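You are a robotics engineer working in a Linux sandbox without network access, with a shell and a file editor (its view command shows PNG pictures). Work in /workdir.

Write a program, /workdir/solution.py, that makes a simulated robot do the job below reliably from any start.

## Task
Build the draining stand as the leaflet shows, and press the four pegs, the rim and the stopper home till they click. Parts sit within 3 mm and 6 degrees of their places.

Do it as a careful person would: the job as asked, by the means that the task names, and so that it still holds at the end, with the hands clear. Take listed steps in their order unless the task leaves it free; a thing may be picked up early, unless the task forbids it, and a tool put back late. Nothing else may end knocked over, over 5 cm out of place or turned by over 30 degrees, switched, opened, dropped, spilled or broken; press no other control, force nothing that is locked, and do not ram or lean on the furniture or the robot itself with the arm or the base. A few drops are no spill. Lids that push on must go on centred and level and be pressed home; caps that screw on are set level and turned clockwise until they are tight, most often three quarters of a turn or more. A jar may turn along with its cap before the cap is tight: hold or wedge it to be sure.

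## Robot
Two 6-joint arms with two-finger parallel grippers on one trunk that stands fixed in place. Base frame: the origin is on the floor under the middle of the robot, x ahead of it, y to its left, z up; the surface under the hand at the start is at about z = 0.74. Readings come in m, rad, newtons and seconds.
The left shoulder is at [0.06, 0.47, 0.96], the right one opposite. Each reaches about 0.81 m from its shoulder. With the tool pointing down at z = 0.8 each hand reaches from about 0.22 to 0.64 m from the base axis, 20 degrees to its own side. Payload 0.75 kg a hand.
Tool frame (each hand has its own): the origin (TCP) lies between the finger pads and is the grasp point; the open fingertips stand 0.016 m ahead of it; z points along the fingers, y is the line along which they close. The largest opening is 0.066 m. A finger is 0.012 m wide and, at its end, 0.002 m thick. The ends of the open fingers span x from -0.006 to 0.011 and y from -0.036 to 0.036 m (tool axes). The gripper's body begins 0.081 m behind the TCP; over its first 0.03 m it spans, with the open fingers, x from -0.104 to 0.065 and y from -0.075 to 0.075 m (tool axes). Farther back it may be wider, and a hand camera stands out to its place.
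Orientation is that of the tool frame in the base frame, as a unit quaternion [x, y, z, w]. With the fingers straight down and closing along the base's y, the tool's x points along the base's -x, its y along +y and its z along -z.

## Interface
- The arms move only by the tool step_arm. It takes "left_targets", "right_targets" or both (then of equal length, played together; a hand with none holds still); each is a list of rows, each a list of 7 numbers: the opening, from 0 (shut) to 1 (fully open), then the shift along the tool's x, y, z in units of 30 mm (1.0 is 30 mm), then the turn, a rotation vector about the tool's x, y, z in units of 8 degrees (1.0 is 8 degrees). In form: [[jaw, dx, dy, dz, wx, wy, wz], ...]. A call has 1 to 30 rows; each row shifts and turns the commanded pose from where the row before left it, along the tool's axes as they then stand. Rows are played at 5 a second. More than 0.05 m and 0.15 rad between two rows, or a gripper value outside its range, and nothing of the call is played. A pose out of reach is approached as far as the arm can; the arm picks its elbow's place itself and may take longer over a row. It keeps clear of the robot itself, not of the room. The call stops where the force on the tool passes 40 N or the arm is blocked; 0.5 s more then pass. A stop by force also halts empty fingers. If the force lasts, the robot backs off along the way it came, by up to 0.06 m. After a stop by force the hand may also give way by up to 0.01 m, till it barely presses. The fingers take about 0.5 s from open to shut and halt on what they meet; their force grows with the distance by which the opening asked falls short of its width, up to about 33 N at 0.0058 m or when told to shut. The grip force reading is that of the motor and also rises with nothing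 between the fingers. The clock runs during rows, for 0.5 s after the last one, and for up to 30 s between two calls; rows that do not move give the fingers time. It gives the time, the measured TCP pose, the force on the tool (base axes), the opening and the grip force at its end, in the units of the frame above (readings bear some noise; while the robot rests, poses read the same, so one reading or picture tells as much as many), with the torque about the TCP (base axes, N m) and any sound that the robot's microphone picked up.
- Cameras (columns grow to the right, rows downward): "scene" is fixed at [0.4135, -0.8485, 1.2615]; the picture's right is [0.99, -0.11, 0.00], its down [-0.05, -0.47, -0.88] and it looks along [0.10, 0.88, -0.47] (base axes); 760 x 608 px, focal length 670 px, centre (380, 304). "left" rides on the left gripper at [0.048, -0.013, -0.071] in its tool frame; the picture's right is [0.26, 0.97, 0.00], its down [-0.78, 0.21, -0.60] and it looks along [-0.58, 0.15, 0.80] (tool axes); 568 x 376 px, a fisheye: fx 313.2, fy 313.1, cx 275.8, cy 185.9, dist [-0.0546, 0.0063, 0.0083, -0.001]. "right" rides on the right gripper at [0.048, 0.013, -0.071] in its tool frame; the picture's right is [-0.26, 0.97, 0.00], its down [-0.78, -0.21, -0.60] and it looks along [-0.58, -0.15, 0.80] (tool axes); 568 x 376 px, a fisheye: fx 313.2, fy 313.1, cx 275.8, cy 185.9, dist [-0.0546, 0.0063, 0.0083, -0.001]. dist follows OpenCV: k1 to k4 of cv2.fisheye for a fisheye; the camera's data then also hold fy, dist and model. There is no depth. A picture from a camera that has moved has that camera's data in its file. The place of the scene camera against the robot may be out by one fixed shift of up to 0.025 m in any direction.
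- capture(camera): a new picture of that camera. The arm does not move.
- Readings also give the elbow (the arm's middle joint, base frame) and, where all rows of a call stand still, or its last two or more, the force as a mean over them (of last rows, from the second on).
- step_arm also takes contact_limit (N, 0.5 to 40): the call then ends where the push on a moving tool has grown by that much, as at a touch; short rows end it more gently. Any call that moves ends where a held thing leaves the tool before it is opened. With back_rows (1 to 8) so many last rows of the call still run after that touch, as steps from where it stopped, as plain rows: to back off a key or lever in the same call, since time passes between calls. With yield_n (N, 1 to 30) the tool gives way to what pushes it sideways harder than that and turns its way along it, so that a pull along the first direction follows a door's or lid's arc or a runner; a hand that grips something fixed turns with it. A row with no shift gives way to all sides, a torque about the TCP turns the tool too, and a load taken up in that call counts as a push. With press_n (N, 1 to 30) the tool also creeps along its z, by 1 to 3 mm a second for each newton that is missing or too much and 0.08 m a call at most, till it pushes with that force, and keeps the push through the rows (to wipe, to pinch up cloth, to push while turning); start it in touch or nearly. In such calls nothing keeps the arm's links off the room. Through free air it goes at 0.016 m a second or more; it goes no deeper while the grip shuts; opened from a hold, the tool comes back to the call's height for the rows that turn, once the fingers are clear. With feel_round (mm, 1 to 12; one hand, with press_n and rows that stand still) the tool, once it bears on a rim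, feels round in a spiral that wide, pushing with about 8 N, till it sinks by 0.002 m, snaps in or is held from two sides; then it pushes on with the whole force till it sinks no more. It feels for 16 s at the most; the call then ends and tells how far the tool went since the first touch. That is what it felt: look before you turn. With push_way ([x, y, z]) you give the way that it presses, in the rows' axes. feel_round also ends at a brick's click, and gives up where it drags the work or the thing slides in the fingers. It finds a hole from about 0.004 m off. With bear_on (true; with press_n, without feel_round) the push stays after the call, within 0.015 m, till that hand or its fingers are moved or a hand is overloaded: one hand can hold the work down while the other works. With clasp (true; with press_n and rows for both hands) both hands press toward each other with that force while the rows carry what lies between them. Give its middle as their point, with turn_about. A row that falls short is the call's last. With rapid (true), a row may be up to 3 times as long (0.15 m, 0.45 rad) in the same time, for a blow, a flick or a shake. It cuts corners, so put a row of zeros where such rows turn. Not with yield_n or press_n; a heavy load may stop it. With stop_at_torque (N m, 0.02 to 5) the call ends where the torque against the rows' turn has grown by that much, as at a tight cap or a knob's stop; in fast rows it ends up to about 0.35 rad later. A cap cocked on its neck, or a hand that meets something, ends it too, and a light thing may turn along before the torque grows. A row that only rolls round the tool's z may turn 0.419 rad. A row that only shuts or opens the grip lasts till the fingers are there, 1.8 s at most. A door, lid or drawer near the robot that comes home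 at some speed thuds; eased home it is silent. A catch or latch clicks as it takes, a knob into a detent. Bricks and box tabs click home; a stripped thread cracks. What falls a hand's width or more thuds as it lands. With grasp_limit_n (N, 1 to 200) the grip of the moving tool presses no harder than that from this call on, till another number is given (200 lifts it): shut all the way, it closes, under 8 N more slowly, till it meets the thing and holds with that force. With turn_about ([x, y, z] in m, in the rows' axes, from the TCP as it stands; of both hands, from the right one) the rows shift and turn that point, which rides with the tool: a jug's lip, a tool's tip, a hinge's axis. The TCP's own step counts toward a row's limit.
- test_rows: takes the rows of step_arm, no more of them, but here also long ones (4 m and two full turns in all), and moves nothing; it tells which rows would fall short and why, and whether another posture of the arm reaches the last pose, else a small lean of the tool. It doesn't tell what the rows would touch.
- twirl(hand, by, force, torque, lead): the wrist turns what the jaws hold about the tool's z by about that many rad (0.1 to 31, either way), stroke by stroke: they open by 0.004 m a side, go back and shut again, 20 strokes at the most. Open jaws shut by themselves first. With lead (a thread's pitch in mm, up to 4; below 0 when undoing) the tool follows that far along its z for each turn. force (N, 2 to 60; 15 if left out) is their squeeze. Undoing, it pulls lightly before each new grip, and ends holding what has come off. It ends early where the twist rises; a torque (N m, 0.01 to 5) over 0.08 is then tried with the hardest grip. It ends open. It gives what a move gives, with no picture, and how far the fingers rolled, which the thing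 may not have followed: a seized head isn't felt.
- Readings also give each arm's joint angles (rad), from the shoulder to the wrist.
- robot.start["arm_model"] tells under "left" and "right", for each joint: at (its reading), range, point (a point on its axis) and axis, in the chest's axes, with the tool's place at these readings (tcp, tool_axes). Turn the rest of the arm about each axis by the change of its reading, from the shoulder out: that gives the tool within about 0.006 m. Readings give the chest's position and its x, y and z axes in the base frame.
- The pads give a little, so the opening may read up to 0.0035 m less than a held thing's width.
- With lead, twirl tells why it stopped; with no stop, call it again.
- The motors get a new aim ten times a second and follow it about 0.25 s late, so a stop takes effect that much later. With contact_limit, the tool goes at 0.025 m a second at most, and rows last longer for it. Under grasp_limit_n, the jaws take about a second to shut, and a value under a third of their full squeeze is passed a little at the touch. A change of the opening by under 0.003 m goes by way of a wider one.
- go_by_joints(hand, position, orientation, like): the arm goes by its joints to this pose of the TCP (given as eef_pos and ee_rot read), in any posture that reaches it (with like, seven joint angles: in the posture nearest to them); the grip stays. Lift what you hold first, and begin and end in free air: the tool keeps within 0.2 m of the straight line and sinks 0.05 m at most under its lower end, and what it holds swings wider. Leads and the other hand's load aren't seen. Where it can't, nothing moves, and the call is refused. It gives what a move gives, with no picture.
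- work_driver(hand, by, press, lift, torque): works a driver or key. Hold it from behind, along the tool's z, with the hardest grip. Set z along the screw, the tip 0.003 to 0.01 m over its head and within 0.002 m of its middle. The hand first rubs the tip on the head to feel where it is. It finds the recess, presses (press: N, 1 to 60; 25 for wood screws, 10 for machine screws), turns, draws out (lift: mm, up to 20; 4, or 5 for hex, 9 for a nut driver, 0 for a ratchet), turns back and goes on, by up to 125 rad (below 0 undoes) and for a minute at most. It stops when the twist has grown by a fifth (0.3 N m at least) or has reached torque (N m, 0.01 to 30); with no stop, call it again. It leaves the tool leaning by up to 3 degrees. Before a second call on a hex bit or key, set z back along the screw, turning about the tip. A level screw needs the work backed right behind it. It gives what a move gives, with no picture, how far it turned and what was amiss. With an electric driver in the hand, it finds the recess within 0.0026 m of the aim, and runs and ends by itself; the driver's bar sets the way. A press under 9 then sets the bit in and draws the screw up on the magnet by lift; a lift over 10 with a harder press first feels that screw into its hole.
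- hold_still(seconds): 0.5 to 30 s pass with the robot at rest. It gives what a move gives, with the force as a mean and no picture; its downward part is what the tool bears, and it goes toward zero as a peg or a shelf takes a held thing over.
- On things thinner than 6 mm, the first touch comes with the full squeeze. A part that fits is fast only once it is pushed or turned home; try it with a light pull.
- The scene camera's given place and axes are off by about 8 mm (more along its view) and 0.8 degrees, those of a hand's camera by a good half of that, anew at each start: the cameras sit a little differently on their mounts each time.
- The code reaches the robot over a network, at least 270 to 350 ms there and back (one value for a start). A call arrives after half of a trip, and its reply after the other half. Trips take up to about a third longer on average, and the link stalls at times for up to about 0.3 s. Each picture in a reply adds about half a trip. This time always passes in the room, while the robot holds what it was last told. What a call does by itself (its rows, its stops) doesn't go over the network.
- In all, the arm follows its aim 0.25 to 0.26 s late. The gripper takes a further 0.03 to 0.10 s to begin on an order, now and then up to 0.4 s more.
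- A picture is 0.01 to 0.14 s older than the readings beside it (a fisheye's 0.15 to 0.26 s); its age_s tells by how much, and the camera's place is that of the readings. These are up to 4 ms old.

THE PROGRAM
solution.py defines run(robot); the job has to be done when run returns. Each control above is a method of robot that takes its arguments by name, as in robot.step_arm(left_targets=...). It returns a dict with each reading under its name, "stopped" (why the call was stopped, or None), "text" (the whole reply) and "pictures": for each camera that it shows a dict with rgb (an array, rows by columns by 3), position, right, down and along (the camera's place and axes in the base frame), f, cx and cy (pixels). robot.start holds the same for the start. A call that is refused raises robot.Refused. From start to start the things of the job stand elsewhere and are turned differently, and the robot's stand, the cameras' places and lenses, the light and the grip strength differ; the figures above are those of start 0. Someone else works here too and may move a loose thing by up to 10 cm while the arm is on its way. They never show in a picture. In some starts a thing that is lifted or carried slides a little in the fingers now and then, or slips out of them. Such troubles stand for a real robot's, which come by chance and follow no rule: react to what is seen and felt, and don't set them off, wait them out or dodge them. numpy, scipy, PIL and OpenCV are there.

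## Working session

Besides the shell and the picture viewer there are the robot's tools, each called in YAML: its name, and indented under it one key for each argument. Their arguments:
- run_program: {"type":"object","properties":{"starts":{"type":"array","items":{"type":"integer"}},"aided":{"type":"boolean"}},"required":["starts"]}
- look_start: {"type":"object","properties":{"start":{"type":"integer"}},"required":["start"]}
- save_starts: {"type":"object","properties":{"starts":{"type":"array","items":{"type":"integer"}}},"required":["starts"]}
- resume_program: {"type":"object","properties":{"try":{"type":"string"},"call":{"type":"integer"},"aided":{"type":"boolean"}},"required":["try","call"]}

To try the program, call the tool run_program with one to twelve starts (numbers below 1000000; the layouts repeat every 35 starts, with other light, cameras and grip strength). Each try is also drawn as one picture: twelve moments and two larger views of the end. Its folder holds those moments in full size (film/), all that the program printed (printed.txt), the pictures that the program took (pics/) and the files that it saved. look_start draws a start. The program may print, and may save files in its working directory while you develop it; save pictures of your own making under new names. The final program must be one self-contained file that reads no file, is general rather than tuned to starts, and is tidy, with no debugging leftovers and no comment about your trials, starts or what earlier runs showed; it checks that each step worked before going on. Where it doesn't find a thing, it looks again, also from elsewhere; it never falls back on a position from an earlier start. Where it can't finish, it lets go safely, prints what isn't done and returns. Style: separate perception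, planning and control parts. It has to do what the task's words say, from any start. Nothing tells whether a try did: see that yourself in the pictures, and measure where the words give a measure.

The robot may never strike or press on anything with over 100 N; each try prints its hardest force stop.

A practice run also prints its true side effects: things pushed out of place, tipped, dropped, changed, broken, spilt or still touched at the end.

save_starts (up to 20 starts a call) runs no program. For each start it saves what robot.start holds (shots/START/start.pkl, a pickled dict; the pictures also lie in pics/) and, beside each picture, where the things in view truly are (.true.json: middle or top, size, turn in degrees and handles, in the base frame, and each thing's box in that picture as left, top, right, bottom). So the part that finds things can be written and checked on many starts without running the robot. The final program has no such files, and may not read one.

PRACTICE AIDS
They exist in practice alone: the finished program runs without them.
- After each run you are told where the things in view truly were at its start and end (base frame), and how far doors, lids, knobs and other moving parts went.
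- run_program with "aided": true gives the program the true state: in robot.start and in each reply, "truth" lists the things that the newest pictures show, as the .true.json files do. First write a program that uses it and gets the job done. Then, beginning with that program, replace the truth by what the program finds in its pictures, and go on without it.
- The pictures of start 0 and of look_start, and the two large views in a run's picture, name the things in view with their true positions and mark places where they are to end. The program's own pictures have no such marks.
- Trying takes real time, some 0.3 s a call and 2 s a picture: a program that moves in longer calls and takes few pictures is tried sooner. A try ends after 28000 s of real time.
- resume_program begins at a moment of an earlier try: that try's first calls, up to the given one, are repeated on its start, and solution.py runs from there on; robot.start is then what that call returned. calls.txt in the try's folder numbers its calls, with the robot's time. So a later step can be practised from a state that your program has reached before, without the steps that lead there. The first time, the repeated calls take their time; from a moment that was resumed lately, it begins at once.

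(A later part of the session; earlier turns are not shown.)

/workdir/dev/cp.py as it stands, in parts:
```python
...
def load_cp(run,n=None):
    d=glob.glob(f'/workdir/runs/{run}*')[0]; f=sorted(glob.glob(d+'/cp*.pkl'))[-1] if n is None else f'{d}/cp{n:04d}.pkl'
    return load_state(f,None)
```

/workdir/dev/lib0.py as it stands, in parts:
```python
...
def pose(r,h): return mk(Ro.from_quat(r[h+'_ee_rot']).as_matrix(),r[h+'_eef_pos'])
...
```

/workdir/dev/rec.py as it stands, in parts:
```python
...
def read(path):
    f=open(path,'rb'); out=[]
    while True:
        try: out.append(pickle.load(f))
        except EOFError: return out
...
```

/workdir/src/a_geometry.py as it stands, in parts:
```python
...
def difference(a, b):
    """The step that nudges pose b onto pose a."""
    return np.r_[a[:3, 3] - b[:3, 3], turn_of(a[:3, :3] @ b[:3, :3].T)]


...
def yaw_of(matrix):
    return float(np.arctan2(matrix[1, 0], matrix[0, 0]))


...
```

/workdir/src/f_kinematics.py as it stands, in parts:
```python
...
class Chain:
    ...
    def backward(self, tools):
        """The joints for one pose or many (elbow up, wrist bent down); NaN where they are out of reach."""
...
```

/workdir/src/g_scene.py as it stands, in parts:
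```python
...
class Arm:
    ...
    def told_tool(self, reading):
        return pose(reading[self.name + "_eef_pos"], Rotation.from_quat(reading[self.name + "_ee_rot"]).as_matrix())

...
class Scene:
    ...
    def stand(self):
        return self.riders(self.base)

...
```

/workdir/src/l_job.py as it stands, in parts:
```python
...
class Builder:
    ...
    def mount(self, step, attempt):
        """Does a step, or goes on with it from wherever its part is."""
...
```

```bash
cd /workdir && cat src/k_control.py && cat dev/rec.py dev/cp.py
```

```text
from j_grasping import *  # DEV
# ======================================================================================
# Control, part 1: moving a soft arm with friction to where it is truly wanted.
# ======================================================================================

STIFFNESS = np.array([60, 110, 165, 15, 37, 10.0])      # N m per rad
JITTER = scatter(0.35 * MM, 2.5e-3)                     # of the motors' aim
ROW_SHIFT, ROW_TURN = 0.03, 8 * DEG                     # the units of a row
MAX_SHIFT, MAX_TURN, MAX_ROWS = 0.047, 0.14, 30


class Setback(Exception):
    """A step did not go as planned."""


class DeadEnd(Setback):
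    """A setback that is unlikely to go away with another try."""


class Trail:
    """A Kalman filter over how far each joint trails its aim, and over the error with which that aim is reckoned here.

    The rows of its terms are friction, more friction under load, sag under load, and what changes from place to place.
    """

    USUAL = np.array([(2.5, 10, 4.5, 1, 2.3, 1), (0, 16, 2, 0, 0, 0), (0, -34, -4, 0, -5, 0), (0, 0, 0, 0, 0, 0)]) * 1e-3
    SPREAD = np.array([(1.2, 3, 2, 0.7, 1, 0.7), (0, 3, 1, 0, 0, 0), (0, 8, 6, 8, 6, 0), (1, 2, 1.5, 1.2, 1.2, 1.2)]) * 1e-3
    LOCAL, AIM = slice(18, 24), slice(24, 30)

    def __init__(self, arm):
        self.arm, self.terms = arm, self.USUAL.copy()
        self.covariance = np.diag(np.r_[self.SPREAD.ravel() ** 2, np.zeros(6)])
        self.doubt_aim(8 * MM, 12e-3)

    def doubt_aim(self, shift, angle):
        self.covariance[self.AIM], self.covariance[:, self.AIM] = 0, 0
        to_origin = lever(self.arm.tool()[:3, 3], np.zeros(3))
        self.covariance[self.AIM, self.AIM] = to_origin @ scatter(shift, angle) @ to_origin.T

    def factors(self, joints, heading):
        load = self.arm.loads(joints)
        return np.stack(np.broadcast_arrays(heading, heading * np.abs(load), load, 1), axis=-2)

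    def lead(self, joints, heading):
        """By how much the aims must lead postures whose joints head one way (1), the other (-1) or nowhere (0)."""
        return np.sum(self.factors(joints, heading) * self.terms, axis=-2)

    def wander(self, travel):
        keep = np.exp(-travel / SLACK_RANGE)
        self.terms[3] *= keep
        self.covariance[self.LOCAL] *= keep
        self.covariance[:, self.LOCAL] *= keep
        self.covariance[self.LOCAL, self.LOCAL] += np.diag(self.SPREAD[3] ** 2) * (1 - keep ** 2)

    def learn(self, aim, heading):
        """Learns from where the joints came to rest behind an aim; returns the motion that corrects the reckoned aim."""
        joints, chain, moved = self.arm.joints, self.arm.chain, np.abs(heading) > 0.99
        to_joints = np.linalg.inv(chain.jacobian(joints))
        by_aim = to_joints @ lever(np.zeros(3), chain.forward(joints)[:3, 3])
        rows = np.hstack([*map(np.diag, self.factors(joints, heading)), by_aim])[moved]
        noise = (to_joints @ JITTER @ to_joints.T + 1e-6 * np.eye(6))[moved][:, moved]
        excess, spread = (aim - joints - self.lead(joints, heading))[moved], rows @ self.covariance @ rows.T
        oddness = excess @ np.linalg.solve(spread + noise, excess) / max(len(excess), 1)
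        gain = self.covariance @ rows.T @ np.linalg.inv(spread + noise * (1 + (oddness / 3) ** 2))
        change = gain @ excess
        self.covariance -= gain @ rows @ self.covariance
        self.terms += change[:24].reshape(4, 6)
        if oddness > 5:
            self.covariance[self.AIM, self.AIM] *= 2
        hook('trail', self, oddness, chain.jacobian(joints) @ (aim - joints - self.lead(joints, heading)))  # DEV
        return nudged(np.eye(4), -change[self.AIM])


class Ear:
    """Keeps in mind whether a click has been heard."""

    def __init__(self):
        self.clicked = False

    def listen(self, reply):
        self.clicked |= any(line.startswith("heard") and ("snap" in line or "click" in line) for line in reply["text"].splitlines())
        if 'heard' in reply: hook('say', f'   heard {reply["heard"]}')  # DEV
        return reply


class Hand:
    """Drives one arm, and keeps track of the aim that the robot holds for it."""

    def __init__(self, robot, scene, arm, ear):
        self.robot, self.scene, self.arm, self.ear = robot, scene, arm, ear
        self.aim, self.jaw, self.trail = arm.told_tool(robot.start), 1.0, Trail(arm)
        self.reply, self.width = robot.start, 0.0

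    def read(self, reply):
        self.reply = self.ear.listen(reply)
        for arm in self.scene.arms:
            arm.move_to(arm.chain.backward(arm.told_tool(reply)))
            arm.gap = float(reply[arm.name + "_finger_gap"])

    def rows_to(self, aims, jaws):
        rows, last = [], self.aim
        for aim, jaw in zip(aims, jaws):
            step = difference(aim, last)
            count = int(max(norm(step[:3]) / MAX_SHIFT, norm(step[3:]) / MAX_TURN)) + 1
            for between in [nudged(last, step * k / count) for k in range(1, count + 1)]:
                local = inverse(last) @ between
                rows.append(([float(jaw), *map(float, local[:3, 3] / ROW_SHIFT), *map(float, turn_of(local[:3, :3]) / ROW_TURN)], between))
                last = between
        return rows

    def play(self, aims, jaws):
        """Sends aims, as the robot reckons poses, one to a row."""
        rows = self.rows_to(aims, jaws)
        for first in range(0, len(rows), MAX_ROWS):
            chunk = rows[first:first + MAX_ROWS]
            try:
                self.read(self.robot.step_arm(**{self.arm.name + "_targets": [row for row, _ in chunk]}))
            except self.robot.Refused as refusal:
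                raise Setback(f"a move of the {self.arm.name} arm was refused: {refusal}") from None
            self.aim, self.jaw = chunk[-1][1], chunk[-1][0][0]
            stopped, held = self.reply["stopped"], self.scene.held(self.arm)
            if stopped:
                self.aim = self.unloaded_aim()
                self.trail.doubt_aim(4 * MM, 10e-3)
            if held and (self.arm.gap < 0.5 * self.width or "left the tool" in (stopped or "")):
                held.lose()
                raise Setback(f"the {held.kind.name} slipped out of the fingers")
            if stopped:
                raise Setback(f"the {self.arm.name} arm was {stopped}")

    def follow(self, postures, gap=None, push=None, last_gap=None):
        """Goes through postures, leading each joint by its friction.

        The fingers take the one gap before the move and the other at its end. It ends with the motors
        relaxed or, given a push (N), bearing down with about that.
        """
        chain, trail, start = self.arm.chain, self.trail, self.arm.joints
        trail.wander(norm(postures[-1] - start))
        heading = np.clip(np.diff(np.vstack([start, postures]), axis=0) / 0.6e-3, -1, 1)
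        aims = postures + trail.lead(postures, heading)
        if push is None:
            ending = [aims[-1], aims[-1], postures[-1] + trail.lead(postures[-1], heading[-1] * (0.3, 0.3, 0.3, 1, 1, 1))]
        else:
            jacobian = chain.jacobian(postures[-1])
            sinking = np.clip(np.linalg.solve(jacobian, np.r_[-EZ, 0, 0, 0]) / 0.4, -1, 1)
            edge = postures[-1] + trail.lead(postures[-1], sinking)
            ending = [edge - share * push * jacobian[2] / STIFFNESS for share in (0.6, 1, 1)]
        jaw = self.jaw if gap is None else gap / OPENING
        poses = [self.aim] * int(jaw != self.jaw) + list(chain.forward(np.vstack([aims, ending])))
        self.play(poses, [jaw] * (len(poses) - 2) + [jaw if last_gap is None else last_gap / OPENING] * 2)
        if push is None:
            self.aim = trail.learn(aims[-1], heading[-1]) @ self.aim

    def travel(self, goal, gap=None):
        """Goes through free air to a posture, slowly where there is little room; the fingers have a gap when it is there."""
        legs = route(Room(self.scene, self.arm, min(self.arm.gap, gap or OPENING)), goal)
        if legs is None:
            raise Setback(f"the {self.arm.name} arm has no free way")
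        postures = []
        for line, clearance in legs:
            pace = np.clip(1.3 * np.minimum(clearance[:-1], clearance[1:]), 12 * MM, 45 * MM)
            steps = np.maximum(sweep_length(self.arm, line[:-1], line[1:]) / pace, np.abs(np.diff(line, axis=0)).max(axis=1) / 0.13)
            clock = np.r_[0, np.cumsum(steps)]
            ticks = np.linspace(0, clock[-1], int(clock[-1]) + 2)[1:]
            ticks = np.r_[ticks[:-1], clock[-1] - 0.2 * ticks[0], clock[-1]]
            postures.append(np.array([np.interp(ticks, clock, column) for column in line.T]).T)
        self.follow(np.vstack(postures or [goal]), gap if gap and gap < self.arm.gap - 2 * MM else None, last_gap=gap)

    def glide(self, goal, spacing=12 * MM, **options):
        """Takes the tool straight to a true pose."""
        postures = straight_line(self.arm, self.arm.tool(), goal, spacing)
        if np.isnan(postures).any() or np.abs(np.diff(np.vstack([self.arm.joints, postures]), axis=0)).max() > 0.5:
            raise Setback(f"the {self.arm.name} arm cannot reach along a straight way")
        self.follow(postures, **options)

    def settle(self, goal, tolerance, point=np.zeros(3), tries=3, **options):
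        """Glides to a true pose, and corrects until a point that rides on the tool is near enough to its place."""
        for _ in range(tries):
            self.glide(goal, 9 * MM, **options)
            miss = carry(self.arm.tool(), point) - carry(goal, point)
            hook('say', f'   settle {miss.reshape(-1) * 1e3}')  # DEV
            if np.linalg.norm(miss * (1, 1, 0.6), axis=-1).max() < tolerance:
                break
        return miss

    def widest(self, joints, gap):
        """The full opening if there is room to open that far at a posture, else the given gap."""
        rooms = [Room(self.scene, self.arm, wider) for wider in np.linspace(gap, OPENING, 4)[1:]]
        return OPENING if min(room.clearance(joints[None])[0] for room in rooms) > 4 * MM else gap

    def rise(self, height):
        """Goes straight up, or as nearly so as the arm reaches; empty fingers take their best way out and open wide if they have room."""
        goal = raised(self.arm, self.arm.joints, height, EZ if self.scene.held(self.arm) else way_out(Room(self.scene, self.arm)))
        if goal is None:
            raise Setback(f"the {self.arm.name} arm cannot rise")
        self.glide(self.arm.tool(goal), 9 * MM, last_gap=self.widest(goal, self.jaw * OPENING) if self.jaw else None)

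    def shut(self):
        self.play([self.aim] * 2, [0, 0])
        self.width = self.arm.gap

    def relax(self):
        """Takes the load off the motors where the hand is."""
        self.play([self.unloaded_aim()] * 2, [self.jaw] * 2)

    def open(self, gap):
        """Relaxes, and then opens the fingers."""
        self.play([self.unloaded_aim()] * 4, [self.jaw] * 2 + [gap / OPENING] * 2)

    def unloaded_aim(self):
        return self.arm.chain.forward(self.arm.joints + self.trail.lead(self.arm.joints, 0))

    def snap(self):
        """A view from where the hand is."""
        return self.scene.view(self.arm, self.ear.listen(self.robot.capture(camera=self.arm.name))["pictures"][self.arm.name])
import pickle,cv2,numpy as np,os
class Rec:
    """wraps the robot, logs every reply (pictures as png bytes)"""
    def __init__(s,robot,name='log.pkl'):
        s.r=robot; s.Refused=robot.Refused; s.start=robot.start; s.f=open(name,'wb'); s.n=0; s.last=[]; s.put('start',{},robot.start)
    def put(s,name,kw,rep):
        rep=dict(rep)
        if rep.get('pictures'): rep['pictures']={k:dict(v,rgb=cv2.imencode('.png',np.asarray(v['rgb']),[cv2.IMWRITE_PNG_COMPRESSION,1])[1]) for k,v in rep['pictures'].items()}
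        pickle.dump((name,kw,rep),s.f); s.f.flush()
    def __getattr__(s,name):
        if name.startswith('__'): raise AttributeError(name)
        def call(**kw):
            s.n+=1; s.last=s.last[-1:]+[kw.get('camera')]
            try: rep=getattr(s.r,name)(**kw)
            except s.Refused as e: pickle.dump((name,kw,{'refused':str(e)}),s.f); raise
            s.put(name,kw,rep); return rep
        return call
def read(path):
    f=open(path,'rb'); out=[]
    while True:
        try: out.append(pickle.load(f))
        except EOFError: return out
def unpack(rep):
    rep=dict(rep)
    if rep.get('pictures'): rep['pictures']={k:dict(v,rgb=cv2.imdecode(v['rgb'],1)) for k,v in rep['pictures'].items()}
    return rep
class End(BaseException): pass
class Replay:
    class Refused(Exception): pass
    def __init__(s,path,upto=None):
        s.log=read(path); s.start=unpack(s.log[0][2]); s.n=0; s.last=[]; s.upto=upto or len(s.log)-1
    def __getattr__(s,name):
        if name.startswith('__'): raise AttributeError(name)
        def call(**kw):
            if s.n>=s.upto: raise End()
            s.n+=1; s.last=s.last[-1:]+[kw.get('camera')]; nm,k,rep=s.log[s.n]
            if nm!=name: print('replay diverged at',s.n,nm,name); raise End()
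            if 'refused' in rep: raise s.Refused(rep['refused'])
            return unpack(rep)
        return call
from live import *
def load_cp(run,n=None):
    d=glob.glob(f'/workdir/runs/{run}*')[0]; f=sorted(glob.glob(d+'/cp*.pkl'))[-1] if n is None else f'{d}/cp{n:04d}.pkl'
    return load_state(f,None)
```

```bash
cd /workdir && cat src/i_planning.py | head -130; cat src/f_kinematics.py
```

```text
from h_finding import *  # DEV
# ======================================================================================
# Planning, part 1: room to move, and ways through it.
# ======================================================================================

FAR = 40 * MM               # clearances are not told beyond this
TRAVEL_ROOM = 22 * MM       # kept on the way, save near its ends
TIGHT_ROOM = np.array([14, 14, 22]) * MM        # will do where it spares a long detour
MAX_SPAN = 0.598            # from the shoulder to the wrist

FINGER_POINTS = np.vstack([Hull(hull).surface(spacing * MM) for hull, spacing in zip(finger_hulls(0)[::2], (7, 13, 14))])
BODY_POINTS = {side: np.vstack([Hull(hull).surface(17 * MM) for hull in body_hulls(side)]) for side in (1, -1)}


# The forearm is flat near the wrist: balls at shares of the way to the elbow, and so far to the side along the wrist's axis.
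FOREARM = np.array([(share, side * MM) for share in np.arange(0, 0.95, 0.075) for side in ((-28, 0, 28) if share < 0.4 else (0,))])
ARM_RADIUS = 27 * MM


def gripper_points(arm, gap):
    """Points on the gripper in the tool's frame, and the room that each needs: none at the fingertips."""
    finger = FINGER_POINTS + (0, gap / 2, 0)
    points = np.vstack([finger, finger * (1, -1, 1), BODY_POINTS[arm.side]])
    return points, 7 * MM * ramp(-points[:, 2], 0, 80 * MM)


def arm_body(arm, joints=None):
    """An arm as an obstacle: shapes with their poses."""
    elbow, wrist, tool = arm.links(arm.joints if joints is None else joints)
    line = np.vstack([np.linspace(wrist, elbow, 10), np.linspace(elbow, arm.chain.shoulder, 10)])
    return [(gripper_shape(arm.side, round(arm.gap, 2)), tool), (Shape([], [Beads(line / MM, 48)]), np.eye(4))]


@lru_cache(maxsize=None)
def gripper_shape(side, gap):
    return Shape([], [Hull(hull) for hull in finger_hulls(gap) + body_hulls(side)])


def within_limits(arm, joints):
    """Which postures lie inside the joints' ranges, with the elbow and the wrist still bent."""
    low, high = arm.chain.limits.T + [[0.04], [-0.04]]
    span = np.linalg.norm(arm.chain.links(np.nan_to_num(joints))[1] - arm.chain.shoulder, axis=-1)
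    return np.all((joints > low) & (joints < high), axis=-1) & (joints[..., 4] > 0.2) & (span < MAX_SPAN)


def strain(arm, joints):
    """How awkward postures are: 0 in the middle of the reach, about 1 at its ends."""
    span = np.linalg.norm(arm.chain.links(joints)[1] - arm.chain.shoulder, axis=-1)
    return ramp(span, 0.55, MAX_SPAN) ** 2 + ramp(-joints[..., 4], -0.6, -0.2) ** 2 \
        + ramp(np.abs(joints[..., 5]), 2.4, 3.0) ** 2 + ramp(np.abs(joints[..., 3]), 1.2, 2.4) ** 2 + ramp(joints[..., 4], 1.9, 2.2)


class Room:
    """How far an arm stays from everything else. With load, what it holds counts as part of it."""

    def __init__(self, scene, arm, gap=None, ignore=(), load=True, alone=False):
        self.scene, self.arm, held = scene, arm, scene.held(arm)
        self.points, self.radii = gripper_points(arm, arm.gap if gap is None else gap)
        if held and load:
            skin = carry(held.unknown.value, held.shape.skin)
            self.points, self.radii = np.vstack([self.points, skin]), np.r_[self.radii, np.zeros(len(skin))]
        self.obstacles = scene.bodies(held, *ignore) + scene.surroundings
        self.partner = [] if alone else arm_body(scene.other(arm))
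        self.floor = TABLE_TOP + 0.125 * scene.searching

    def clearance(self, joints):
        """The clearance at each of many postures."""
        return self.gaps(joints).min(axis=1)

    def gaps(self, joints):
        """The clearances at each of many postures: from the floor and the trunk, from the obstacles, and from the other arm."""
        elbow, wrist, tools = self.arm.links(joints)
        forearms = wrist[:, None] + FOREARM @ np.stack([elbow - wrist, unit(np.cross(elbow - wrist, tools[:, :3, 2]))], axis=1)
        return self.around(tools, np.concatenate([forearms, self.arm.chain.knuckle(joints)[:, None]], axis=1))

    def around(self, tools, balls=None):
        """The same for the gripper at many poses, and for the rest of the arm if its balls are given."""
        points, radii = self.points @ np.swapaxes(tools[:, :3, :3], 1, 2) + tools[:, None, :3, 3], self.radii
        if balls is not None:
            points, radii = np.concatenate([points, balls], axis=1), np.r_[radii, np.full(balls.shape[1], ARM_RADIUS)]
        radii, flat = np.tile(radii, len(tools)), points.reshape(-1, 3)
        gaps = np.full((3, len(flat)), FAR)
        gaps[0] = np.minimum(flat[:, 2] - self.floor, np.maximum(flat[:, 0] - 0.2, flat[:, 2] - 0.88)) - radii
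        for row, bodies in zip(gaps[1:], (self.obstacles, self.partner)):
            for shape, place in bodies:
                middle, half = carry(place, shape.middle), np.abs(place[:3, :3]) @ (shape.high - shape.middle) + FAR + 10 * MM
                near = np.flatnonzero(np.abs(flat[:, 2] - middle[2]) < half[2])
                near = near[(np.abs(flat[near, 1] - middle[1]) < half[1]) & (np.abs(flat[near, 0] - middle[0]) < half[0])]
                if len(near):
                    row[near] = np.minimum(row[near], shape.distance(carry(inverse(place), flat[near])) - radii[near])
        return np.minimum(gaps.reshape(3, len(tools), -1).min(axis=2).T, FAR)


def sweep_length(arm, a, b):
    """About how far the fastest point of the gripper travels between postures."""
    first, second = arm.chain.forward(a), arm.chain.forward(b)
    twist = np.linalg.norm(first[..., :3, :3] - second[..., :3, :3], axis=(-2, -1)) / np.sqrt(2)
    return np.linalg.norm(first[..., :3, 3] - second[..., :3, 3], axis=-1) + 0.11 * twist


def joint_line(arm, a, b, spacing):
    rough = np.linspace(a, b, 9)
    return np.linspace(a, b, int(sweep_length(arm, rough[:-1], rough[1:]).sum() / spacing) + 2)


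def straight_line(arm, start, goal, spacing):
    """The postures along a straight way between two poses of the tool."""
    step = difference(goal, start)
    count = int((norm(step[:3]) + 0.11 * norm(step[3:])) / spacing) + 1
    return arm.solve(np.array([nudged(start, step * t) for t in np.arange(1, count + 1) / count]))


def raised(arm, joints, height, way=EZ):
    """A posture with the tool farther along some way, drawn toward the shoulder if need be; None if there is none."""
    wrist, tool = arm.links(joints)[1:]
    inward = unit((arm.chain.shoulder - wrist) * (1, 1, 0))
    options = arm.solve(shifted(tool, height * way + np.outer(np.arange(0, 0.5, 0.05) * height, inward)))
    fine = within_limits(arm, options) & (np.abs(options - joints).max(axis=1) < 1.2)
    return options[np.argmax(fine)] if fine.any() else None


def hazards(scene, thing, postures):
    """How much harm the fall of a held thing would do at each of some postures: from high up, onto other things or off the table."""
    places = thing.holder.tool(postures) @ thing.unknown.value
    middles = places[:, :3, :3] @ thing.shape.middle + places[:, :3, 3]
    fall = np.maximum((places[:, 2, :3] @ thing.shape.skin[::4].T).min(axis=1) + places[:, 2, 3] - MAT_TOP, 0)
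    below = middles * (1, 1, 0) + (MAT_TOP + 10 * MM) * EZ
    nearest = np.min([shape.bounds.distance(carry(inverse(place), below)) for shape, place in scene.bodies(thing, scene.mat)], axis=0)
    inland = carry(inverse(scene.mat.pose), middles)[:, 0] - TABLE_FRONT
    return 1 + fall / 0.02 + 3 * ramp(-nearest, -0.05, 0) + 20 * ramp(-inland, -0.07 - fall, 0)
from e_fitting import *  # DEV
# ======================================================================================
# The kinematics of an arm.
# ======================================================================================

MOVING_JOINTS = [0, 1, 3, 4, 5, 6]


class Chain:
    """A waist, a shoulder, an elbow and a spherical wrist, measured from the robot's arm model."""

    def __init__(self, model, chest):
        angles, points, axes = (np.array(model[key], float)[MOVING_JOINTS] for key in ("at", "point", "axis"))
        self.limits = np.array(model["range"], float)[MOVING_JOINTS]
        self.sense = np.sign(axes[0, 2])
        self.shoulder = points[1] + chest
        upper = points[2] - points[1]
        self.upper, self.fore, self.hand = norm(upper), norm(points[4] - points[2]), norm(model["tcp"] - points[4])
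        self.crook = np.arctan2(upper @ about_z(self.sense * angles[0])[:, 0], upper[2]) - angles[1]

    def links(self, joints):
        """The elbow, the wrist and the tool's pose, for one posture or many."""
        joints = np.moveaxis(joints, -1, 0)
        waist = about_z(self.sense * joints[0])
        forearm = waist @ about_y(joints[1] + joints[2])
        elbow = self.shoulder + self.upper * (waist @ about_y(joints[1] + self.crook))[..., 2]
        wrist = elbow + self.fore * forearm[..., 2]
        tool = forearm @ about_z(self.sense * joints[3]) @ about_y(joints[4]) @ about_z(self.sense * joints[5])
        return elbow, wrist, pose(wrist + self.hand * tool[..., 2], tool)

    def knuckle(self, joints):
        """The corner of the upper arm, just behind the elbow."""
        return self.shoulder + self.upper * (about_z(self.sense * joints[..., 0]) @ about_y(joints[..., 1]))[..., 2]

    def forward(self, joints):
        return self.links(joints)[2]

    def backward(self, tools):
        """The joints for one pose or many (elbow up, wrist bent down); NaN where they are out of reach."""
        way = tools[..., :3, 3] - self.hand * tools[..., :3, 2] - self.shoulder
        span = np.linalg.norm(way, axis=-1)
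        cosine = (span ** 2 - self.upper ** 2 - self.fore ** 2) / (2 * self.upper * self.fore)
        bend = np.arccos(np.where(np.abs(cosine) <= 1, cosine, np.nan))
        waist = np.arctan2(way[..., 1], way[..., 0])
        lift = np.arctan2(np.hypot(way[..., 0], way[..., 1]), way[..., 2]) \
            - np.arctan2(self.fore * np.sin(bend), self.upper + self.fore * np.cos(bend))
        rest = np.swapaxes(about_z(waist) @ about_y(lift + bend), -1, -2) @ tools[..., :3, :3]
        roll = np.arctan2(rest[..., 1, 2], rest[..., 0, 2])
        pitch = np.arccos(np.clip(rest[..., 2, 2], -1, 1))
        spin = np.arctan2(rest[..., 2, 1], -rest[..., 2, 0])
        return np.stack([self.sense * waist, lift - self.crook, bend + self.crook,
                         self.sense * roll, pitch, self.sense * spin], axis=-1)

    def jacobian(self, joints):
        """The step of the tool for each joint's turn."""
        elbow, wrist, tool = self.links(joints)
        waist = about_z(self.sense * joints[0])
        forearm = waist @ about_y(joints[1] + joints[2])
        axes = np.array([self.sense * EZ, waist[:, 1], waist[:, 1], self.sense * forearm[:, 2],
                         (forearm @ about_z(self.sense * joints[3]))[:, 1], self.sense * tool[:3, 2]])
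        points = np.array([self.shoulder, self.shoulder, elbow, wrist, wrist, wrist])
        return np.c_[np.cross(axes, tool[:3, 3] - points), axes].T
```

```bash
cd /workdir && cat runs/029_start341/printed.txt | head -30; sed -n 125,160p runs/029_start341/calls.txt | cut -c1-220; ls runs/029_start341; cat runs/030_start341/trail.txt | grep odd | tail -50 | cut -c1-200
```

```text
Setback: the hoop cannot be put in as it is held.
Setback: the hoop is not where it was.
Setback: the hoop cannot be found.
Setback: the hoop cannot be found.
Not done: hoop, hoop, hoop, hoop, hoop, hoop, grid, sleeve, rim, stopper, peg bar, peg, peg, peg, peg
125 326.0 s step_arm
126 326.4 s capture
127 333.8 s step_arm
128 338.0 s step_arm
129 338.3 s capture
130 345.6 s step_arm
131 346.7 s step_arm
132 347.0 s capture
133 351.2 s step_arm
134 351.6 s capture
135 356.8 s step_arm
136 357.1 s capture
137 360.6 s step_arm
138 361.0 s capture
139 367.4 s step_arm
140 367.8 s capture
141 376.9 s step_arm
142 379.6 s step_arm
143 379.9 s capture
144 384.1 s step_arm
145 384.4 s capture
146 388.0 s step_arm
147 388.5 s capture
148 391.3 s step_arm
149 391.6 s capture
150 394.5 s step_arm
151 394.9 s capture
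152 398.9 s step_arm
153 399.2 s capture
154 405.9 s step_arm
155 410.7 s step_arm
156 411.1 s capture
157 414.2 s step_arm
158 414.5 s capture
159 417.7 s step_arm
160 418.1 s capture
calls.txt
film
film.png
pics
printed.txt
solution.py
106 left odd 0.9 [-0.27  0.75 -0.75  1.59  2.28  4.13]
108 left odd 0.5 [-0.66 -1.36  0.28 -2.18  2.89 -3.7 ]
110 right odd 1.1 [-0.32  0.96  0.14 -0.12  1.19  1.21]
111 left odd 2.4 [-0.8   0.96  0.62 -0.    0.5  -3.44]
112 right odd 2.1 [ 0.84  1.02  0.19 -0.24  3.17  2.3 ]
115 left odd 1.4 [-0.32  0.51  0.8   1.33  1.3   2.66]
116 left odd 1.5 [ 0.88 -0.5   0.33 -3.48 -2.28  0.81]
117 left odd 1.4 [-0.34  0.53 -1.75  1.41  0.8  -1.13]
118 left odd 10.7 [-1.16  2.67 -4.98 10.25  8.47  2.74]
119 left odd 0.8 [-1.18 -0.04 -0.7  -0.83  1.57 -1.97]
120 left odd 1.0 [ 0.9   0.13 -0.81 -0.95  0.68  0.55]
121 left odd 1.2 [-0.74 -1.01  1.05 -4.23 -1.44  0.68]
122 left odd 0.8 [ 0.5   0.59 -1.15 -1.39  0.5   0.17]
123 left odd 0.5 [ 0.43  0.96  0.24 -0.65 -1.23  2.65]
126 left odd 2.8 [-0.79  0.04 -2.63 -1.02  2.43 -2.83]
129 left odd 0.2 [ 0.25  0.3  -0.16  1.41  0.24 -1.11]
131 left odd 1.6 [ 1.1  -0.56  0.91 -1.87 -3.28  3.21]
132 left odd 0.2 [-0.06 -0.1  -0.23  0.12 -0.42  2.02]
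134 left odd 0.5 [ 0.51 -0.14 -0.14  1.35 -1.42 -0.03]
136 left odd 1.9 [-0.76  0.58  0.95  1.26 -1.39  0.72]
139 left odd 0.5 [ 0.17 -0.02 -0.03 -2.93  0.2   3.01]
140 left odd 10.1 [-0.99  1.43 -6.99  6.18  6.34 -0.68]
141 left odd 2.1 [-0.95  0.25  1.25 -2.3   0.63  0.16]
142 left odd 0.2 [-0.01 -0.18  0.73 -0.89 -0.65 -1.76]
143 left odd 2.3 [ 0.13  0.49 -2.58  6.49  0.92 -3.05]
144 left odd 1.4 [ 0.04 -0.11 -1.67 -2.06  3.21  2.68]
145 left odd 12.9 [-1.63  2.65 -7.4  14.32  9.44  1.73]
146 left odd 2.9 [-1.41  0.8  -0.08 -0.98  2.09  0.06]
147 left odd 0.7 [ 0.8  -0.42  0.03  0.63 -0.55  0.  ]
148 left odd 0.9 [ 1.04 -0.22  0.74  0.73 -0.59 -0.1 ]
149 left odd 0.8 [ 0.6  -0.12  0.64  2.57 -4.42  0.71]
150 left odd 9.4 [-1.33  1.61 -7.33  8.08  6.76  1.19]
151 left odd 0.9 [-0.79 -0.21  1.46 -2.52  2.45 -0.18]
152 left odd 0.5 [ 0.01 -0.59 -0.35 -1.03 -0.71 -1.33]
153 left odd 0.3 [ 0.14  0.69 -0.68  1.03  0.8  -0.48]
156 left odd 0.4 [ 0.13  0.7   0.38  0.92 -1.36  2.04]
157 left odd 0.7 [-0.12  0.71  0.55  1.5   0.47 -0.37]
158 left odd 0.3 [-0.31 -0.49  0.59 -0.53 -1.37  1.64]
159 left odd 11.9 [-1.75  0.59 -7.21  5.02  6.26  2.55]
160 left odd 4.8 [-2.13  1.02 -0.55  1.43  6.01 -2.4 ]
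161 left odd 1.9 [ 1.12 -0.41  1.25 -7.62 -1.81 -1.93]
162 left odd 0.6 [ 0.13 -0.07  1.11  1.74  2.3  -1.2 ]
163 left odd 0.1 [ 0.28 -0.12  0.07 -0.28 -1.84 -0.78]
164 left odd 13.5 [-1.27  1.39 -7.35  9.66 10.16 -0.15]
165 left odd 1.3 [-0.99  0.27 -1.01 -2.63  0.3   0.11]
166 left odd 0.3 [-0.04  0.06 -1.37  1.45 -1.65  1.21]
167 left odd 1.7 [ 0.55 -1.66  1.49 -5.59 -3.58  0.51]
168 left odd 0.3 [-0.22 -0.37 -1.62 -0.37  0.19  0.53]
169 left odd 12.9 [-1.21  0.87 -7.56  5.78  9.77 -0.87]
170 left odd 0.6 [-0.97  0.16 -1.14 -0.38  1.49 -3.86]
```

```bash
cd /workdir && cat > dev/u1.py <<'E'
from cp import *
np.set_printoptions(precision=2,suppress=True,linewidth=200)
B=load_cp('030',170); S=B.scene
for arm in S.arms:
    h=B.crew.hands[arm]
    print(arm.name,'terms',h.trail.terms*1e3); print('offs',arm.offsets.value*1e3,'sag',arm.sag.value*1e3,'stand',difference(arm.stand.value,pose(arm.chain.shoulder))*1e3,'mount',arm.mount.value[:3,3]*1e3)
for t in S.things:
    if t.found: print(t.kind.name,t.middle*1e3,yaw_of(t.pose)/DEG,t.holder and t.holder.name)
log=rec.read('/workdir/runs/030_start341/log.pkl')
arm=S.left
for n in range(113,171):
    nm,kw,rep=log[n]
    if nm=='step_arm' and 'left_targets' in kw:
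        q=arm.chain.backward(arm.told_tool(rep)); print(n,len(kw['left_targets']),q*1e3,np.array(rep['left_eef_pos'])*1e3,rep['left_contact_force'])
E
cd dev && python u1.py | cut -c1-220
```

```text
left terms [[  2.85   7.49   3.73   0.64   0.93   0.76]
 [  0.    19.24   1.22   0.     0.     0.  ]
 [  0.   -36.55  -7.98  11.01  -0.21   0.  ]
 [  0.11  -0.1    0.43  -0.01   0.01   0.11]]
offs [ 14.56   2.37  -1.37 -69.16 -22.55  13.12] sag [ 0.    0.41 -1.53  3.07 -3.53  0.  ] stand [-2.77 -0.84 -1.24  4.96 -1.72 -3.78] mount [ 49.32 -14.6  -64.18]
right terms [[  1.66   9.37   6.64   1.42   1.99   1.01]
 [  0.    17.85   2.37   0.     0.     0.  ]
 [  0.   -35.41  -7.32  -6.31  -2.79   0.  ]
 [  0.26   1.    -1.47   0.39  -0.33   0.12]]
offs [ -9.18  -9.93  10.51  56.69 -22.09  62.9 ] sag [ 0.    5.5   2.43 -3.84  3.97  0.  ] stand [ 2.75  1.42 -1.61 -1.85  0.27 -3.01] mount [ 48.85  16.63 -63.8 ]
base [482.94  25.04 762.04] -89.13133168344152 None
mat [481.38  17.69 746.  ] 0.16079709783039456 None
hoop holder [551.75 299.22 762.94] 0.054788685071481616 None
peg holder [ 587.66 -260.59  762.94] 0.27237888853552455 None
peg bar [438.5  467.59 749.14] 179.59005206146597 None
sleeve [ 473.5  -279.87  793.78] 10.22859887851347 None
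rim [ 333.45 -139.82  759.49] 0.02047603623279742 None
grid [ 433.89 -397.16  749.77] 0.9111546108013512 None
stopper [ 499.16 -400.13  749.78] 0.022843276206988183 None
rail [484.23  59.39 768.77] 90.92956850432 None
rail [554.17  59.76 768.75] 90.8749914465771 None
hoop [520.77 -10.01 804.26] 0.4886080062522381 None
hoop [522.9   16.61 832.94] 1.169391956772941 left
hoop [551.51 281.42 800.08] 0.13672154722732235 None
hoop [551.3  317.29 800.22] 0.2751622446709521 None
hoop [551.1  353.28 800.23] 0.16253808170795325 None
hoop [551.04 389.22 800.28] 0.08382108944801919 None
peg [ 587.47 -193.11  805.7 ] 0.271424717553957 None
peg [ 587.79 -238.02  805.75] 0.2762828128444542 None
peg [ 587.91 -282.95  805.76] 0.273732827234673 None
peg [ 588.13 -327.9   805.82] 0.2739909965060143 None
115 5 [ 796.09  936.98  745.7    16.29 1018.49  872.65] [520.   -3.8 875.4] [16.7, -16.8, 1.8]
116 4 [ 796.38  930.73  750.95   14.4  1026.88  875.6 ] [518.6  -2.2 876.8] [4.5, -5.3, -1.9]
117 4 [ 796.07  931.95  739.09   15.01 1027.38  877.31] [520.3  -3.8 880.5] [-3.3, 2.8, -0.8]
118 8 [796.82 938.82 754.29  16.44 995.15 875.19] [521.2  -5.7 872.9] [6.6, -7.6, 4.9]
119 5 [ 796.08  936.31  725.77   14.81 1024.42  875.54] [522.4  -5.9 883. ] [6.3, -6.1, -1.0]
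120 4 [ 797.09  928.02  751.8    13.72 1022.78  876.6 ] [518.9  -3.  878.6] [-2.6, 0.8, -3.1]
121 4 [ 793.17  936.84  742.55   14.27 1027.91  872.46] [520.9  -1.5 875.9] [-2.1, 3.2, -0.5]
122 4 [ 797.56  932.17  742.48   13.44 1027.95  877.24] [519.2  -3.7 879. ] [6.9, -7.6, -0.4]
123 7 [ 796.68  944.49  758.62   15.84 1000.81  875.15] [519.6  -3.8 867. ] [2.3, -2.3, 0.8]
124 6 [795.33 948.42 784.33   8.78 974.67 882.11] [520.1  -1.3 856.8] [0.0, -0.3, 10.9]
125 4 [794.5  946.76 778.31  10.71 980.48 880.71] [520.6  -1.5 859.7] [7.2, -6.2, 0.3]
126 9 [ 794.39  918.6   666.03   11.08 1115.37  875.8 ] [521.1  -2.2 909.9] [-7.9, 9.1, -4.3]
129 12 [ 348.04  450.36 1559.43  306.29  722.06  264.29] [552.2 249.1 898.9] [8.9, -2.8, -0.7]
131 8 [ 353.24  516.03 1581.46  296.78  653.97  251.05] [552.4 250.6 860.5] [-4.7, 1.6, -1.4]
132 5 [ 353.19  534.2  1585.18  306.62  626.35  240.59] [554.4 250.1 851.7] [0.7, 0.5, 0.4]
133 2 [ 352.37  533.29 1587.46  313.62  622.61  234.21] [554.5 249.9 851.9] [-0.2, -1.4, 0.6]
134 7 [ 351.37  474.73 1555.94  288.92  712.43  266.63] [553.2 249.6 887.1] [-2.3, 1.0, -3.4]
136 15 [761.96 811.   948.12  35.64 926.95 821.14] [520.   23.3 887.9] [8.4, -7.8, 1.7]
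139 5 [753.26 847.24 913.34  63.16 955.01 803.71] [521.   23.7 875.7] [-3.1, 4.7, -0.8]
140 7 [753.18 850.06 919.5   64.07 933.08 808.51] [522.7  22.2 873.4] [-11.1, 9.3, 0.1]
141 5 [752.93 849.08 896.49  61.92 958.44 808.55] [523.6  21.8 880.6] [15.3, -13.4, 0.2]
142 4 [752.23 847.75 916.18  64.   950.22 808.23] [521.5  24.  874.7] [10.8, -11.2, -1.0]
143 4 [752.11 840.52 918.88  68.63 947.45 808.4 ] [521.4  23.2 878.6] [2.8, -3.6, -1.7]
144 4 [752.9  843.02 915.33  61.65 953.09 803.96] [521.5  23.9 877.8] [-6.8, 6.6, -2.1]
145 8 [752.16 850.48 920.99  70.66 924.04 802.4 ] [523.4  21.1 873.4] [12.9, -12.1, 8.3]
146 5 [752.1  849.36 892.61  68.08 952.12 803.22] [524.8  20.1 882.5] [9.7, -9.1, -1.9]
147 5 [752.18 841.93 924.27  66.38 946.66 804.98] [520.7  24.3 875.7] [12.0, -11.6, -0.4]
148 4 [752.68 842.75 925.78  66.24 944.3  805.4 ] [520.5  24.1 874.8] [7.3, -7.9, 2.1]
149 4 [750.97 845.8  919.08  72.   949.52 801.62] [520.9  23.9 875. ] [-12.1, 10.5, -1.4]
150 7 [751.93 850.79 918.56  67.02 932.06 803.96] [523.2  22.2 873.4] [4.0, -3.0, 5.2]
151 5 [751.77 846.14 902.51  63.25 952.72 804.55] [523.9  22.3 880.7] [13.7, -11.9, -0.3]
152 7 [ 751.04  822.46  844.1    62.91 1036.2   804.87] [523.4  22.7 911.2] [0.9, -1.8, -2.8]
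153 6 [752.76 835.46 892.93  64.95 981.64 806.33] [521.5  23.  888.8] [5.0, -6.1, 2.5]
156 5 [752.41 849.62 911.58  69.57 950.18 810.32] [521.5  22.6 875.3] [3.0, -3.0, 0.9]
157 4 [752.69 849.45 913.37  67.37 946.65 813.46] [521.8  22.6 875. ] [13.7, -13.8, -0.1]
158 4 [750.45 848.12 915.01  68.94 949.74 808.55] [522.  24. 875.] [9.3, -7.8, -0.8]
159 7 [750.62 851.42 917.69  67.74 933.65 808.56] [523.6  22.8 873.2] [-1.8, 2.2, 2.2]
160 5 [750.64 849.34 890.69  63.14 956.66 812.11] [525.7  21.6 882.8] [10.2, -8.5, 0.2]
161 5 [755.65 849.08 913.79  58.9  955.07 820.03] [520.2  23.3 874.3] [-2.2, 0.8, -3.4]
162 4 [753.29 846.49 921.37  65.63 940.19 814.41] [521.4  22.9 874.4] [14.6, -13.9, 0.1]
163 4 [752.89 847.99 913.21  67.08 951.46 813.9 ] [521.2  23.  875.6] [6.7, -5.7, 1.4]
164 7 [753.24 848.85 924.28  66.18 923.45 813.51] [523.   21.5 873.2] [9.5, -8.5, 6.3]
165 5 [752.99 845.2  896.51  63.64 956.24 814.2 ] [523.9  21.1 883.3] [14.4, -12.0, 0.1]
166 5 [750.09 844.79 914.98  70.69 951.77 807.65] [521.9  24.  877. ] [7.4, -7.1, 1.7]
167 4 [749.77 844.9  923.53  66.01 949.97 808.9 ] [521.3  25.9 873.8] [-0.5, 0.6, 0.0]
168 4 [750.18 843.61 916.42  67.26 951.44 809.1 ] [522.1  24.5 877.2] [2.0, -1.4, 0.3]
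169 7 [751.62 846.25 927.64  63.58 925.52 813.03] [523.3  23.2 873.4] [-3.7, 2.9, 0.8]
170 5 [751.57 839.72 905.39  60.07 952.8  818.09] [524.2  22.9 883.7] [10.1, -9.7, -1.0]
```

```bash
cd /workdir && cat dev/t7.py | head -40; cat dev/sv.py | head -40; cat src/e_fitting.py; sed -n 1,80p dev/vis.py
```

```text
"""plans a whole build offline from a stored scene, with things teleported"""
from live import *
class FakeHandler:
    def __init__(s,S,out): s.S,s.out=S,out
    def put_aside(s,t,g,pl): s.out.append(f'<{t.kind.name[:5]} {g.arm.name[0]}{g.cost:.1f} to {pl[0,3]*1e3:.0f},{pl[1,3]*1e3:.0f}>'); t.expect(pl,scatter(1e-4,1e-4))
    def take(s,t,g): s.out.append(f'{t.kind.name[:3]} {g.arm.name[0]}{g.cost:.1f}')
    def lift(s,t): s.out.append("LIFT")
    def discard(s,t,keep=()): s.out.append("DISCARD"); raise Setback("discard")
    def haul(s,leg):
        S=s.S; g=haul_grasp(S,leg); s.out.append(f'[{leg[0]*1e3:.0f},{leg[1]*1e3:.0f} '+(f'{g.arm.name[0]}{g.cost:.1f}]' if g else 'NONE]')); S.shake(S.stand(),0*np.eye(6),pose(leg))
def plan_all(S,name):
    B=Builder.__new__(Builder); B.scene=S; B.stretches=leaflet(S); t0=time.time(); out=[]; B.handler=FakeHandler(S,out)
    for a in S.arms: a.joints=a.solve(pose((0.27, 0.46 * a.side, 1.02), DOWNWARD))
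    for stretch in B.stretches:
        try: B.bring_base(stretch,0)
        except Setback as e: out.append(f'FAIL({e})')
        for st in stretch:
            try: B.fetch(st)
            except Setback as e: out.append(f'FAIL({st.part.kind.name})')
            st.part.expect(st.place,scatter(1e-4,1e-4)); st.part.rests_on=S.base
    print(name,f'{time.time()-t0:.0f}s',' '.join(out),flush=True)
if __name__=='__main__':
  for s in sys.argv[1:]:
    S=load_state(f'/tmp/S_{s.rstrip("o")}.pkl',None)
    if s.endswith('o'): S.surroundings[0]=(Shape([], [Block(150, 215, -12, 70, 365), Block(130, 215, -12, 290, 385)]),S.mat.pose)
    plan_all(S,s)
from live import *
def load_sv(f):
    s,vs=load_state(f,None); views=[]
    for name,data,post,cam in vs:
        arm=getattr(s,name); v=View(Picture(dict(data,rgb=cv2.imdecode(data['rgb'],1)),arm.cast),arm,{getattr(s,k):p for k,p in post.items()},{})
        s.enter(v); v.picture.pose=cam; views.append(v)
    return s,views
from d_camera import *  # DEV
# ======================================================================================
# Perception, part 2: laying a shape over a picture until its edges fit.
# ======================================================================================

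EDGE_NOISE = 0.7            # px, of one edge sample
OUTLINE_BIAS = 0.25         # px by which blur may swell or shrink a whole outline


def shown_edges(picture, shape, place, others):
    """The edges of a thing that a picture should show, and their share of all that face the camera.

    An outline does not count where something of its own colour lies behind it.
    """
    eye = picture.pose[:3, 3]
    edges = shape.edges(carry(inverse(place), eye))
    points = carry(place, edges.point)
    keep, sights = picture.open_at(picture.project(points)), unit(points - eye)
    for other, other_place in others:
        if keep.any():
            back, alike = inverse(other_place), (edges.kind[keep] == OUTLINE) & np.isin(edges.colour[keep], list(other.colours))
            ends = points[keep] + np.where(alike, 0.5, -3 * MM)[:, None] * sights[keep]
            keep[keep] = ~other.hides(carry(back, eye), carry(back, ends), -1 * MM if other is MAT.shape else 0.9 * MM)
    return edges[keep], edges.weight[keep].sum() / max(edges.weight.sum(), 1e-9)


class Overlay:
    """Edges as they show in a picture, and how they move there with a step of their thing."""

    def __init__(self, picture, edges, place):
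        self.edges = edges
        points = carry(place, edges.point)
        self.pixels = picture.project(points)
        shift = np.stack([(picture.project(points + 1e-5 * axis) - self.pixels) / 1e-5 for axis in np.eye(3)], axis=2)
        self.motion = np.concatenate([shift, np.cross((points - place[:3, 3])[:, None], shift)], axis=2)
        normals = unit(np.einsum("nij,nj->ni", shift, edges.tangent @ place[:3, :3].T))[:, ::-1] * (1, -1)
        inward = np.einsum("nij,nj->ni", shift, edges.inward @ place[:3, :3].T)
        self.normals = np.where((np.sum(normals * inward, axis=1) > 0)[:, None], -normals, normals)
        self.slope = np.einsum("ni,nij->nj", self.normals, self.motion)

    def doubt(self, covariance):
        """By how many pixels the edges may be off."""
        return float(np.sqrt(np.mean(np.sum(self.slope @ covariance * self.slope, axis=1))))


@dataclass
class Fit:
    """Where a thing fits a picture best, what that tells about its pose, and how well it fits."""
    pose: np.ndarray
    information: np.ndarray
    pull: np.ndarray            # the gradient that the edges still have against the prior
    share: float                # the share of the thing's edges that show
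    shown: float                # the number of edge samples that show
    found: float                # the number of those that were found in their places
    surprise: float             # the distance from the prior, in standard deviations
    creases: float              # above zero where its holes and creases are borne out, below where they are missing
    overlay: Overlay  # DEV
    hits: np.ndarray  # DEV

    @property
    def agreement(self):
        return self.found / self.shown


def merit(fit):
    return fit.found * fit.agreement if fit else 0.0


class Blobs:
    """A picture's colour maps, blurred to several scales, for finding a thing from far off."""

    def __init__(self, picture, maps=None):
        self.picture, self.maps, self.blurred = picture, dict(maps or {}), {}

    def map(self, colour, scale):
        picture = self.picture
        if colour not in self.maps:
            self.maps[colour] = spot_map(picture, picture.spots) if colour == STEEL else picture.colours[colour]
        if (colour, scale) not in self.blurred:
            known = (picture.blocked == 0).astype(np.float32)
            size = (2 * int(scale * 1.2) + 1,) * 2
            total, count = (cv2.blur(cv2.blur(m, size), size) for m in (self.maps[colour] * known, known))
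            self.blurred[colour, scale] = total / np.maximum(count, 0.05)
        return self.blurred[colour, scale]

    def scores(self, overlay, steps, scale):
        """How well the outlines fit the colours after each of many steps."""
        edges = overlay.edges
        pixels = overlay.pixels + (steps @ overlay.motion.reshape(-1, 6).T).reshape(len(steps), -1, 2)
        usable = self.picture.open_at(pixels.reshape(-1, 2)).reshape(pixels.shape[:2])
        response = np.zeros(pixels.shape[:2])
        for colour in np.unique(edges.colour):
            mine = edges.colour == colour
            image, across = self.map(colour, scale), overlay.normals[mine] * (scale + 1.5)
            if colour == STEEL:
                response[:, mine] = sample(image, pixels[:, mine])
            else:
                response[:, mine] = sample(image, pixels[:, mine] - across) - sample(image, pixels[:, mine] + across)
        return np.mean(response * usable, axis=1)


def spot_map(picture, spots):
    image = np.zeros((picture.height, picture.width), np.float32)
    for spot in spots.astype(int):
        cv2.circle(image, tuple(map(int, spot)), 3, 1.0, -1)
    return image


def coarse_overlay(picture, shape, place, others):
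    edges, _ = shown_edges(picture, shape, place, others)
    edges = edges[(edges.kind == OUTLINE) | (edges.kind == SPOT)]
    return Overlay(picture, edges[::len(edges) // 130 + 1], place) if len(edges) >= 8 else None


def search(blobs, shape, place, covariance, others):
    """The pose within the prior at which a thing's outline fits the colours best, by annealed sampling."""
    random = np.random.default_rng(0)
    stiffness, spread, best = np.linalg.inv(covariance), covariance, place
    for _ in range(7):
        overlay = coarse_overlay(blobs.picture, shape, best, others)
        if overlay is None:
            break
        doubt = overlay.doubt(spread)
        scale = 8 if doubt > 14 else 4 if doubt > 6 else 2 if doubt > 2.5 else 1
        steps = random.standard_normal((500, 6)) @ np.linalg.cholesky(spread).T
        steps[0] = 0
        offsets = steps + difference(best, place)
        scores = blobs.scores(overlay, steps, scale)
        scores -= 0.006 * max(scores.max(), 0.05) * np.sum(offsets @ stiffness * offsets, axis=1)
        elite = steps[np.argsort(-scores)[:30]]
        best = nudged(best, elite[:5].mean(axis=0))
        spread = 0.8 * np.cov(elite.T) + 0.1 * spread
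        if doubt < 1.5:
            break
    return best


def refine(picture, shape, start, place, covariance, others, reaches):
    """Pulls a thing from a starting pose onto the nearest edges; place and covariance are its prior."""
    stiffness = np.zeros((7, 7))
    stiffness[:6, :6], stiffness[6, 6] = np.linalg.inv(covariance), OUTLINE_BIAS ** -2
    best = start
    for k, reach in enumerate(reaches):
        if k == 0 or k == len(reaches) - 1 or reaches[k - 1] > 4:
            edges, share = shown_edges(picture, shape, best, others)
            if len(edges) < 8:
                return None
        overlay = Overlay(picture, edges, best)
        offset, strength = picture.find_edges(overlay.pixels, overlay.normals, edges, reach)
        slope = np.c_[overlay.slope, edges.kind == OUTLINE]
        step, prior = np.zeros(7), np.r_[difference(best, place), 0]
        for width in np.maximum(np.array([1, 0.6, 0.4, 0.3]) * reach, 0.9):
            weight = strength * edges.weight / (1 + ((offset - slope @ step) / width) ** 2) ** 2 / max(EDGE_NOISE, reach / 4) ** 2
            information = slope.T @ (slope * weight[:, None])
            step = np.linalg.solve(information + stiffness, slope.T @ (weight * offset) - stiffness @ prior)
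        best = nudged(best, step[:6])
    hits = edges.weight * ramp(strength, 0.1, 0.5) * (np.abs(offset - slope @ step) < 1.1)
    information = information[:6, :6] - np.outer(information[6, :6], information[6, :6]) / (information[6, 6] + stiffness[6, 6])
    moved = difference(best, place)
    pull = stiffness[:6, :6] @ moved
    creases = np.sum((hits - 0.4 * edges.weight)[edges.kind == CREASE])
    return Fit(best, information, pull, share, edges.weight.sum(), hits.sum(), float(np.sqrt(moved @ pull)), creases, overlay, hits)  # DEV
    return Fit(best, information, pull, share, edges.weight.sum(), hits.sum(), float(np.sqrt(moved @ pull)), creases)


def align(picture, shape, place, covariance, others=(), blobs=None):
    """The best fit of a thing in a picture, given its prior; None if too little of it shows."""
    edges, _ = shown_edges(picture, shape, place, others)
    if len(edges) < 8:
        return None
    doubt = Overlay(picture, edges, place).doubt(covariance)
    if doubt < 1.0:
        return refine(picture, shape, place, place, covariance, others, (3, 2))
    fits = [refine(picture, shape, place, place, covariance, others, (8, 5, 3, 2) if doubt > 2 else (5, 3, 2))]
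    if doubt > 3 and (doubt > 6 or fits[0] is None or fits[0].agreement < 0.7):
        start = search(blobs or Blobs(picture), shape, place, covariance, others)
        fits.append(refine(picture, shape, start, place, covariance, others, (3, 3, 2, 2) if shape is SLEEVE.shape else (7, 4, 3, 2)))
    return max(fits, key=merit)
import sys; sys.path[:0]=['/workdir/src','/workdir/dev']
import pickle,time,glob,os
import importlib
globals().update({k:v for k,v in vars(importlib.import_module(os.path.basename(sorted(glob.glob('/workdir/src/[a-z]_*.py'))[-1])[:-3])).items() if not k.startswith('__')})
from sheet import sheet
from plot import plot
np.set_printoptions(precision=2,suppress=True,linewidth=200)
def load(run):
    log=pickle.load(open(f'/workdir/runs/{run}/log.pkl','rb')); return [e for e in log if e[0]=='pic']
def start_of(s): return pickle.load(open(f'/workdir/shots/{s%35}/start.pkl','rb'))
def draw(p,fits,s=1,text='',names=True):
    im=cv2.resize(np.ascontiguousarray(p.rgb[:,:,::-1]).astype(np.uint8),None,fx=s,fy=s,interpolation=cv2.INTER_CUBIC)
    cv2.drawContours(im,cv2.findContours(cv2.resize(p.blocked,None,fx=s,fy=s,interpolation=0),cv2.RETR_LIST,1)[0],-1,(120,60,60))
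    for t,f in fits.items():
        if not f: continue
        for u,h in zip(f.overlay.pixels,f.hits):
            cv2.circle(im,tuple(np.rint(((u+.5)*s-.5)*8).astype(int)),int(2+2*s),(0,255,255) if h>.05 else (0,0,255),-1,cv2.LINE_AA,3)
        if names: cv2.putText(im,f'{f.agreement:.2f}',tuple((f.overlay.pixels.mean(0)*s).astype(int)),0,.4,(255,0,255) if convincing(f) else (0,0,255),1)
    cv2.putText(im,text,(4,im.shape[0]-6),0,.5,(0,0,255),1)
    return im
```

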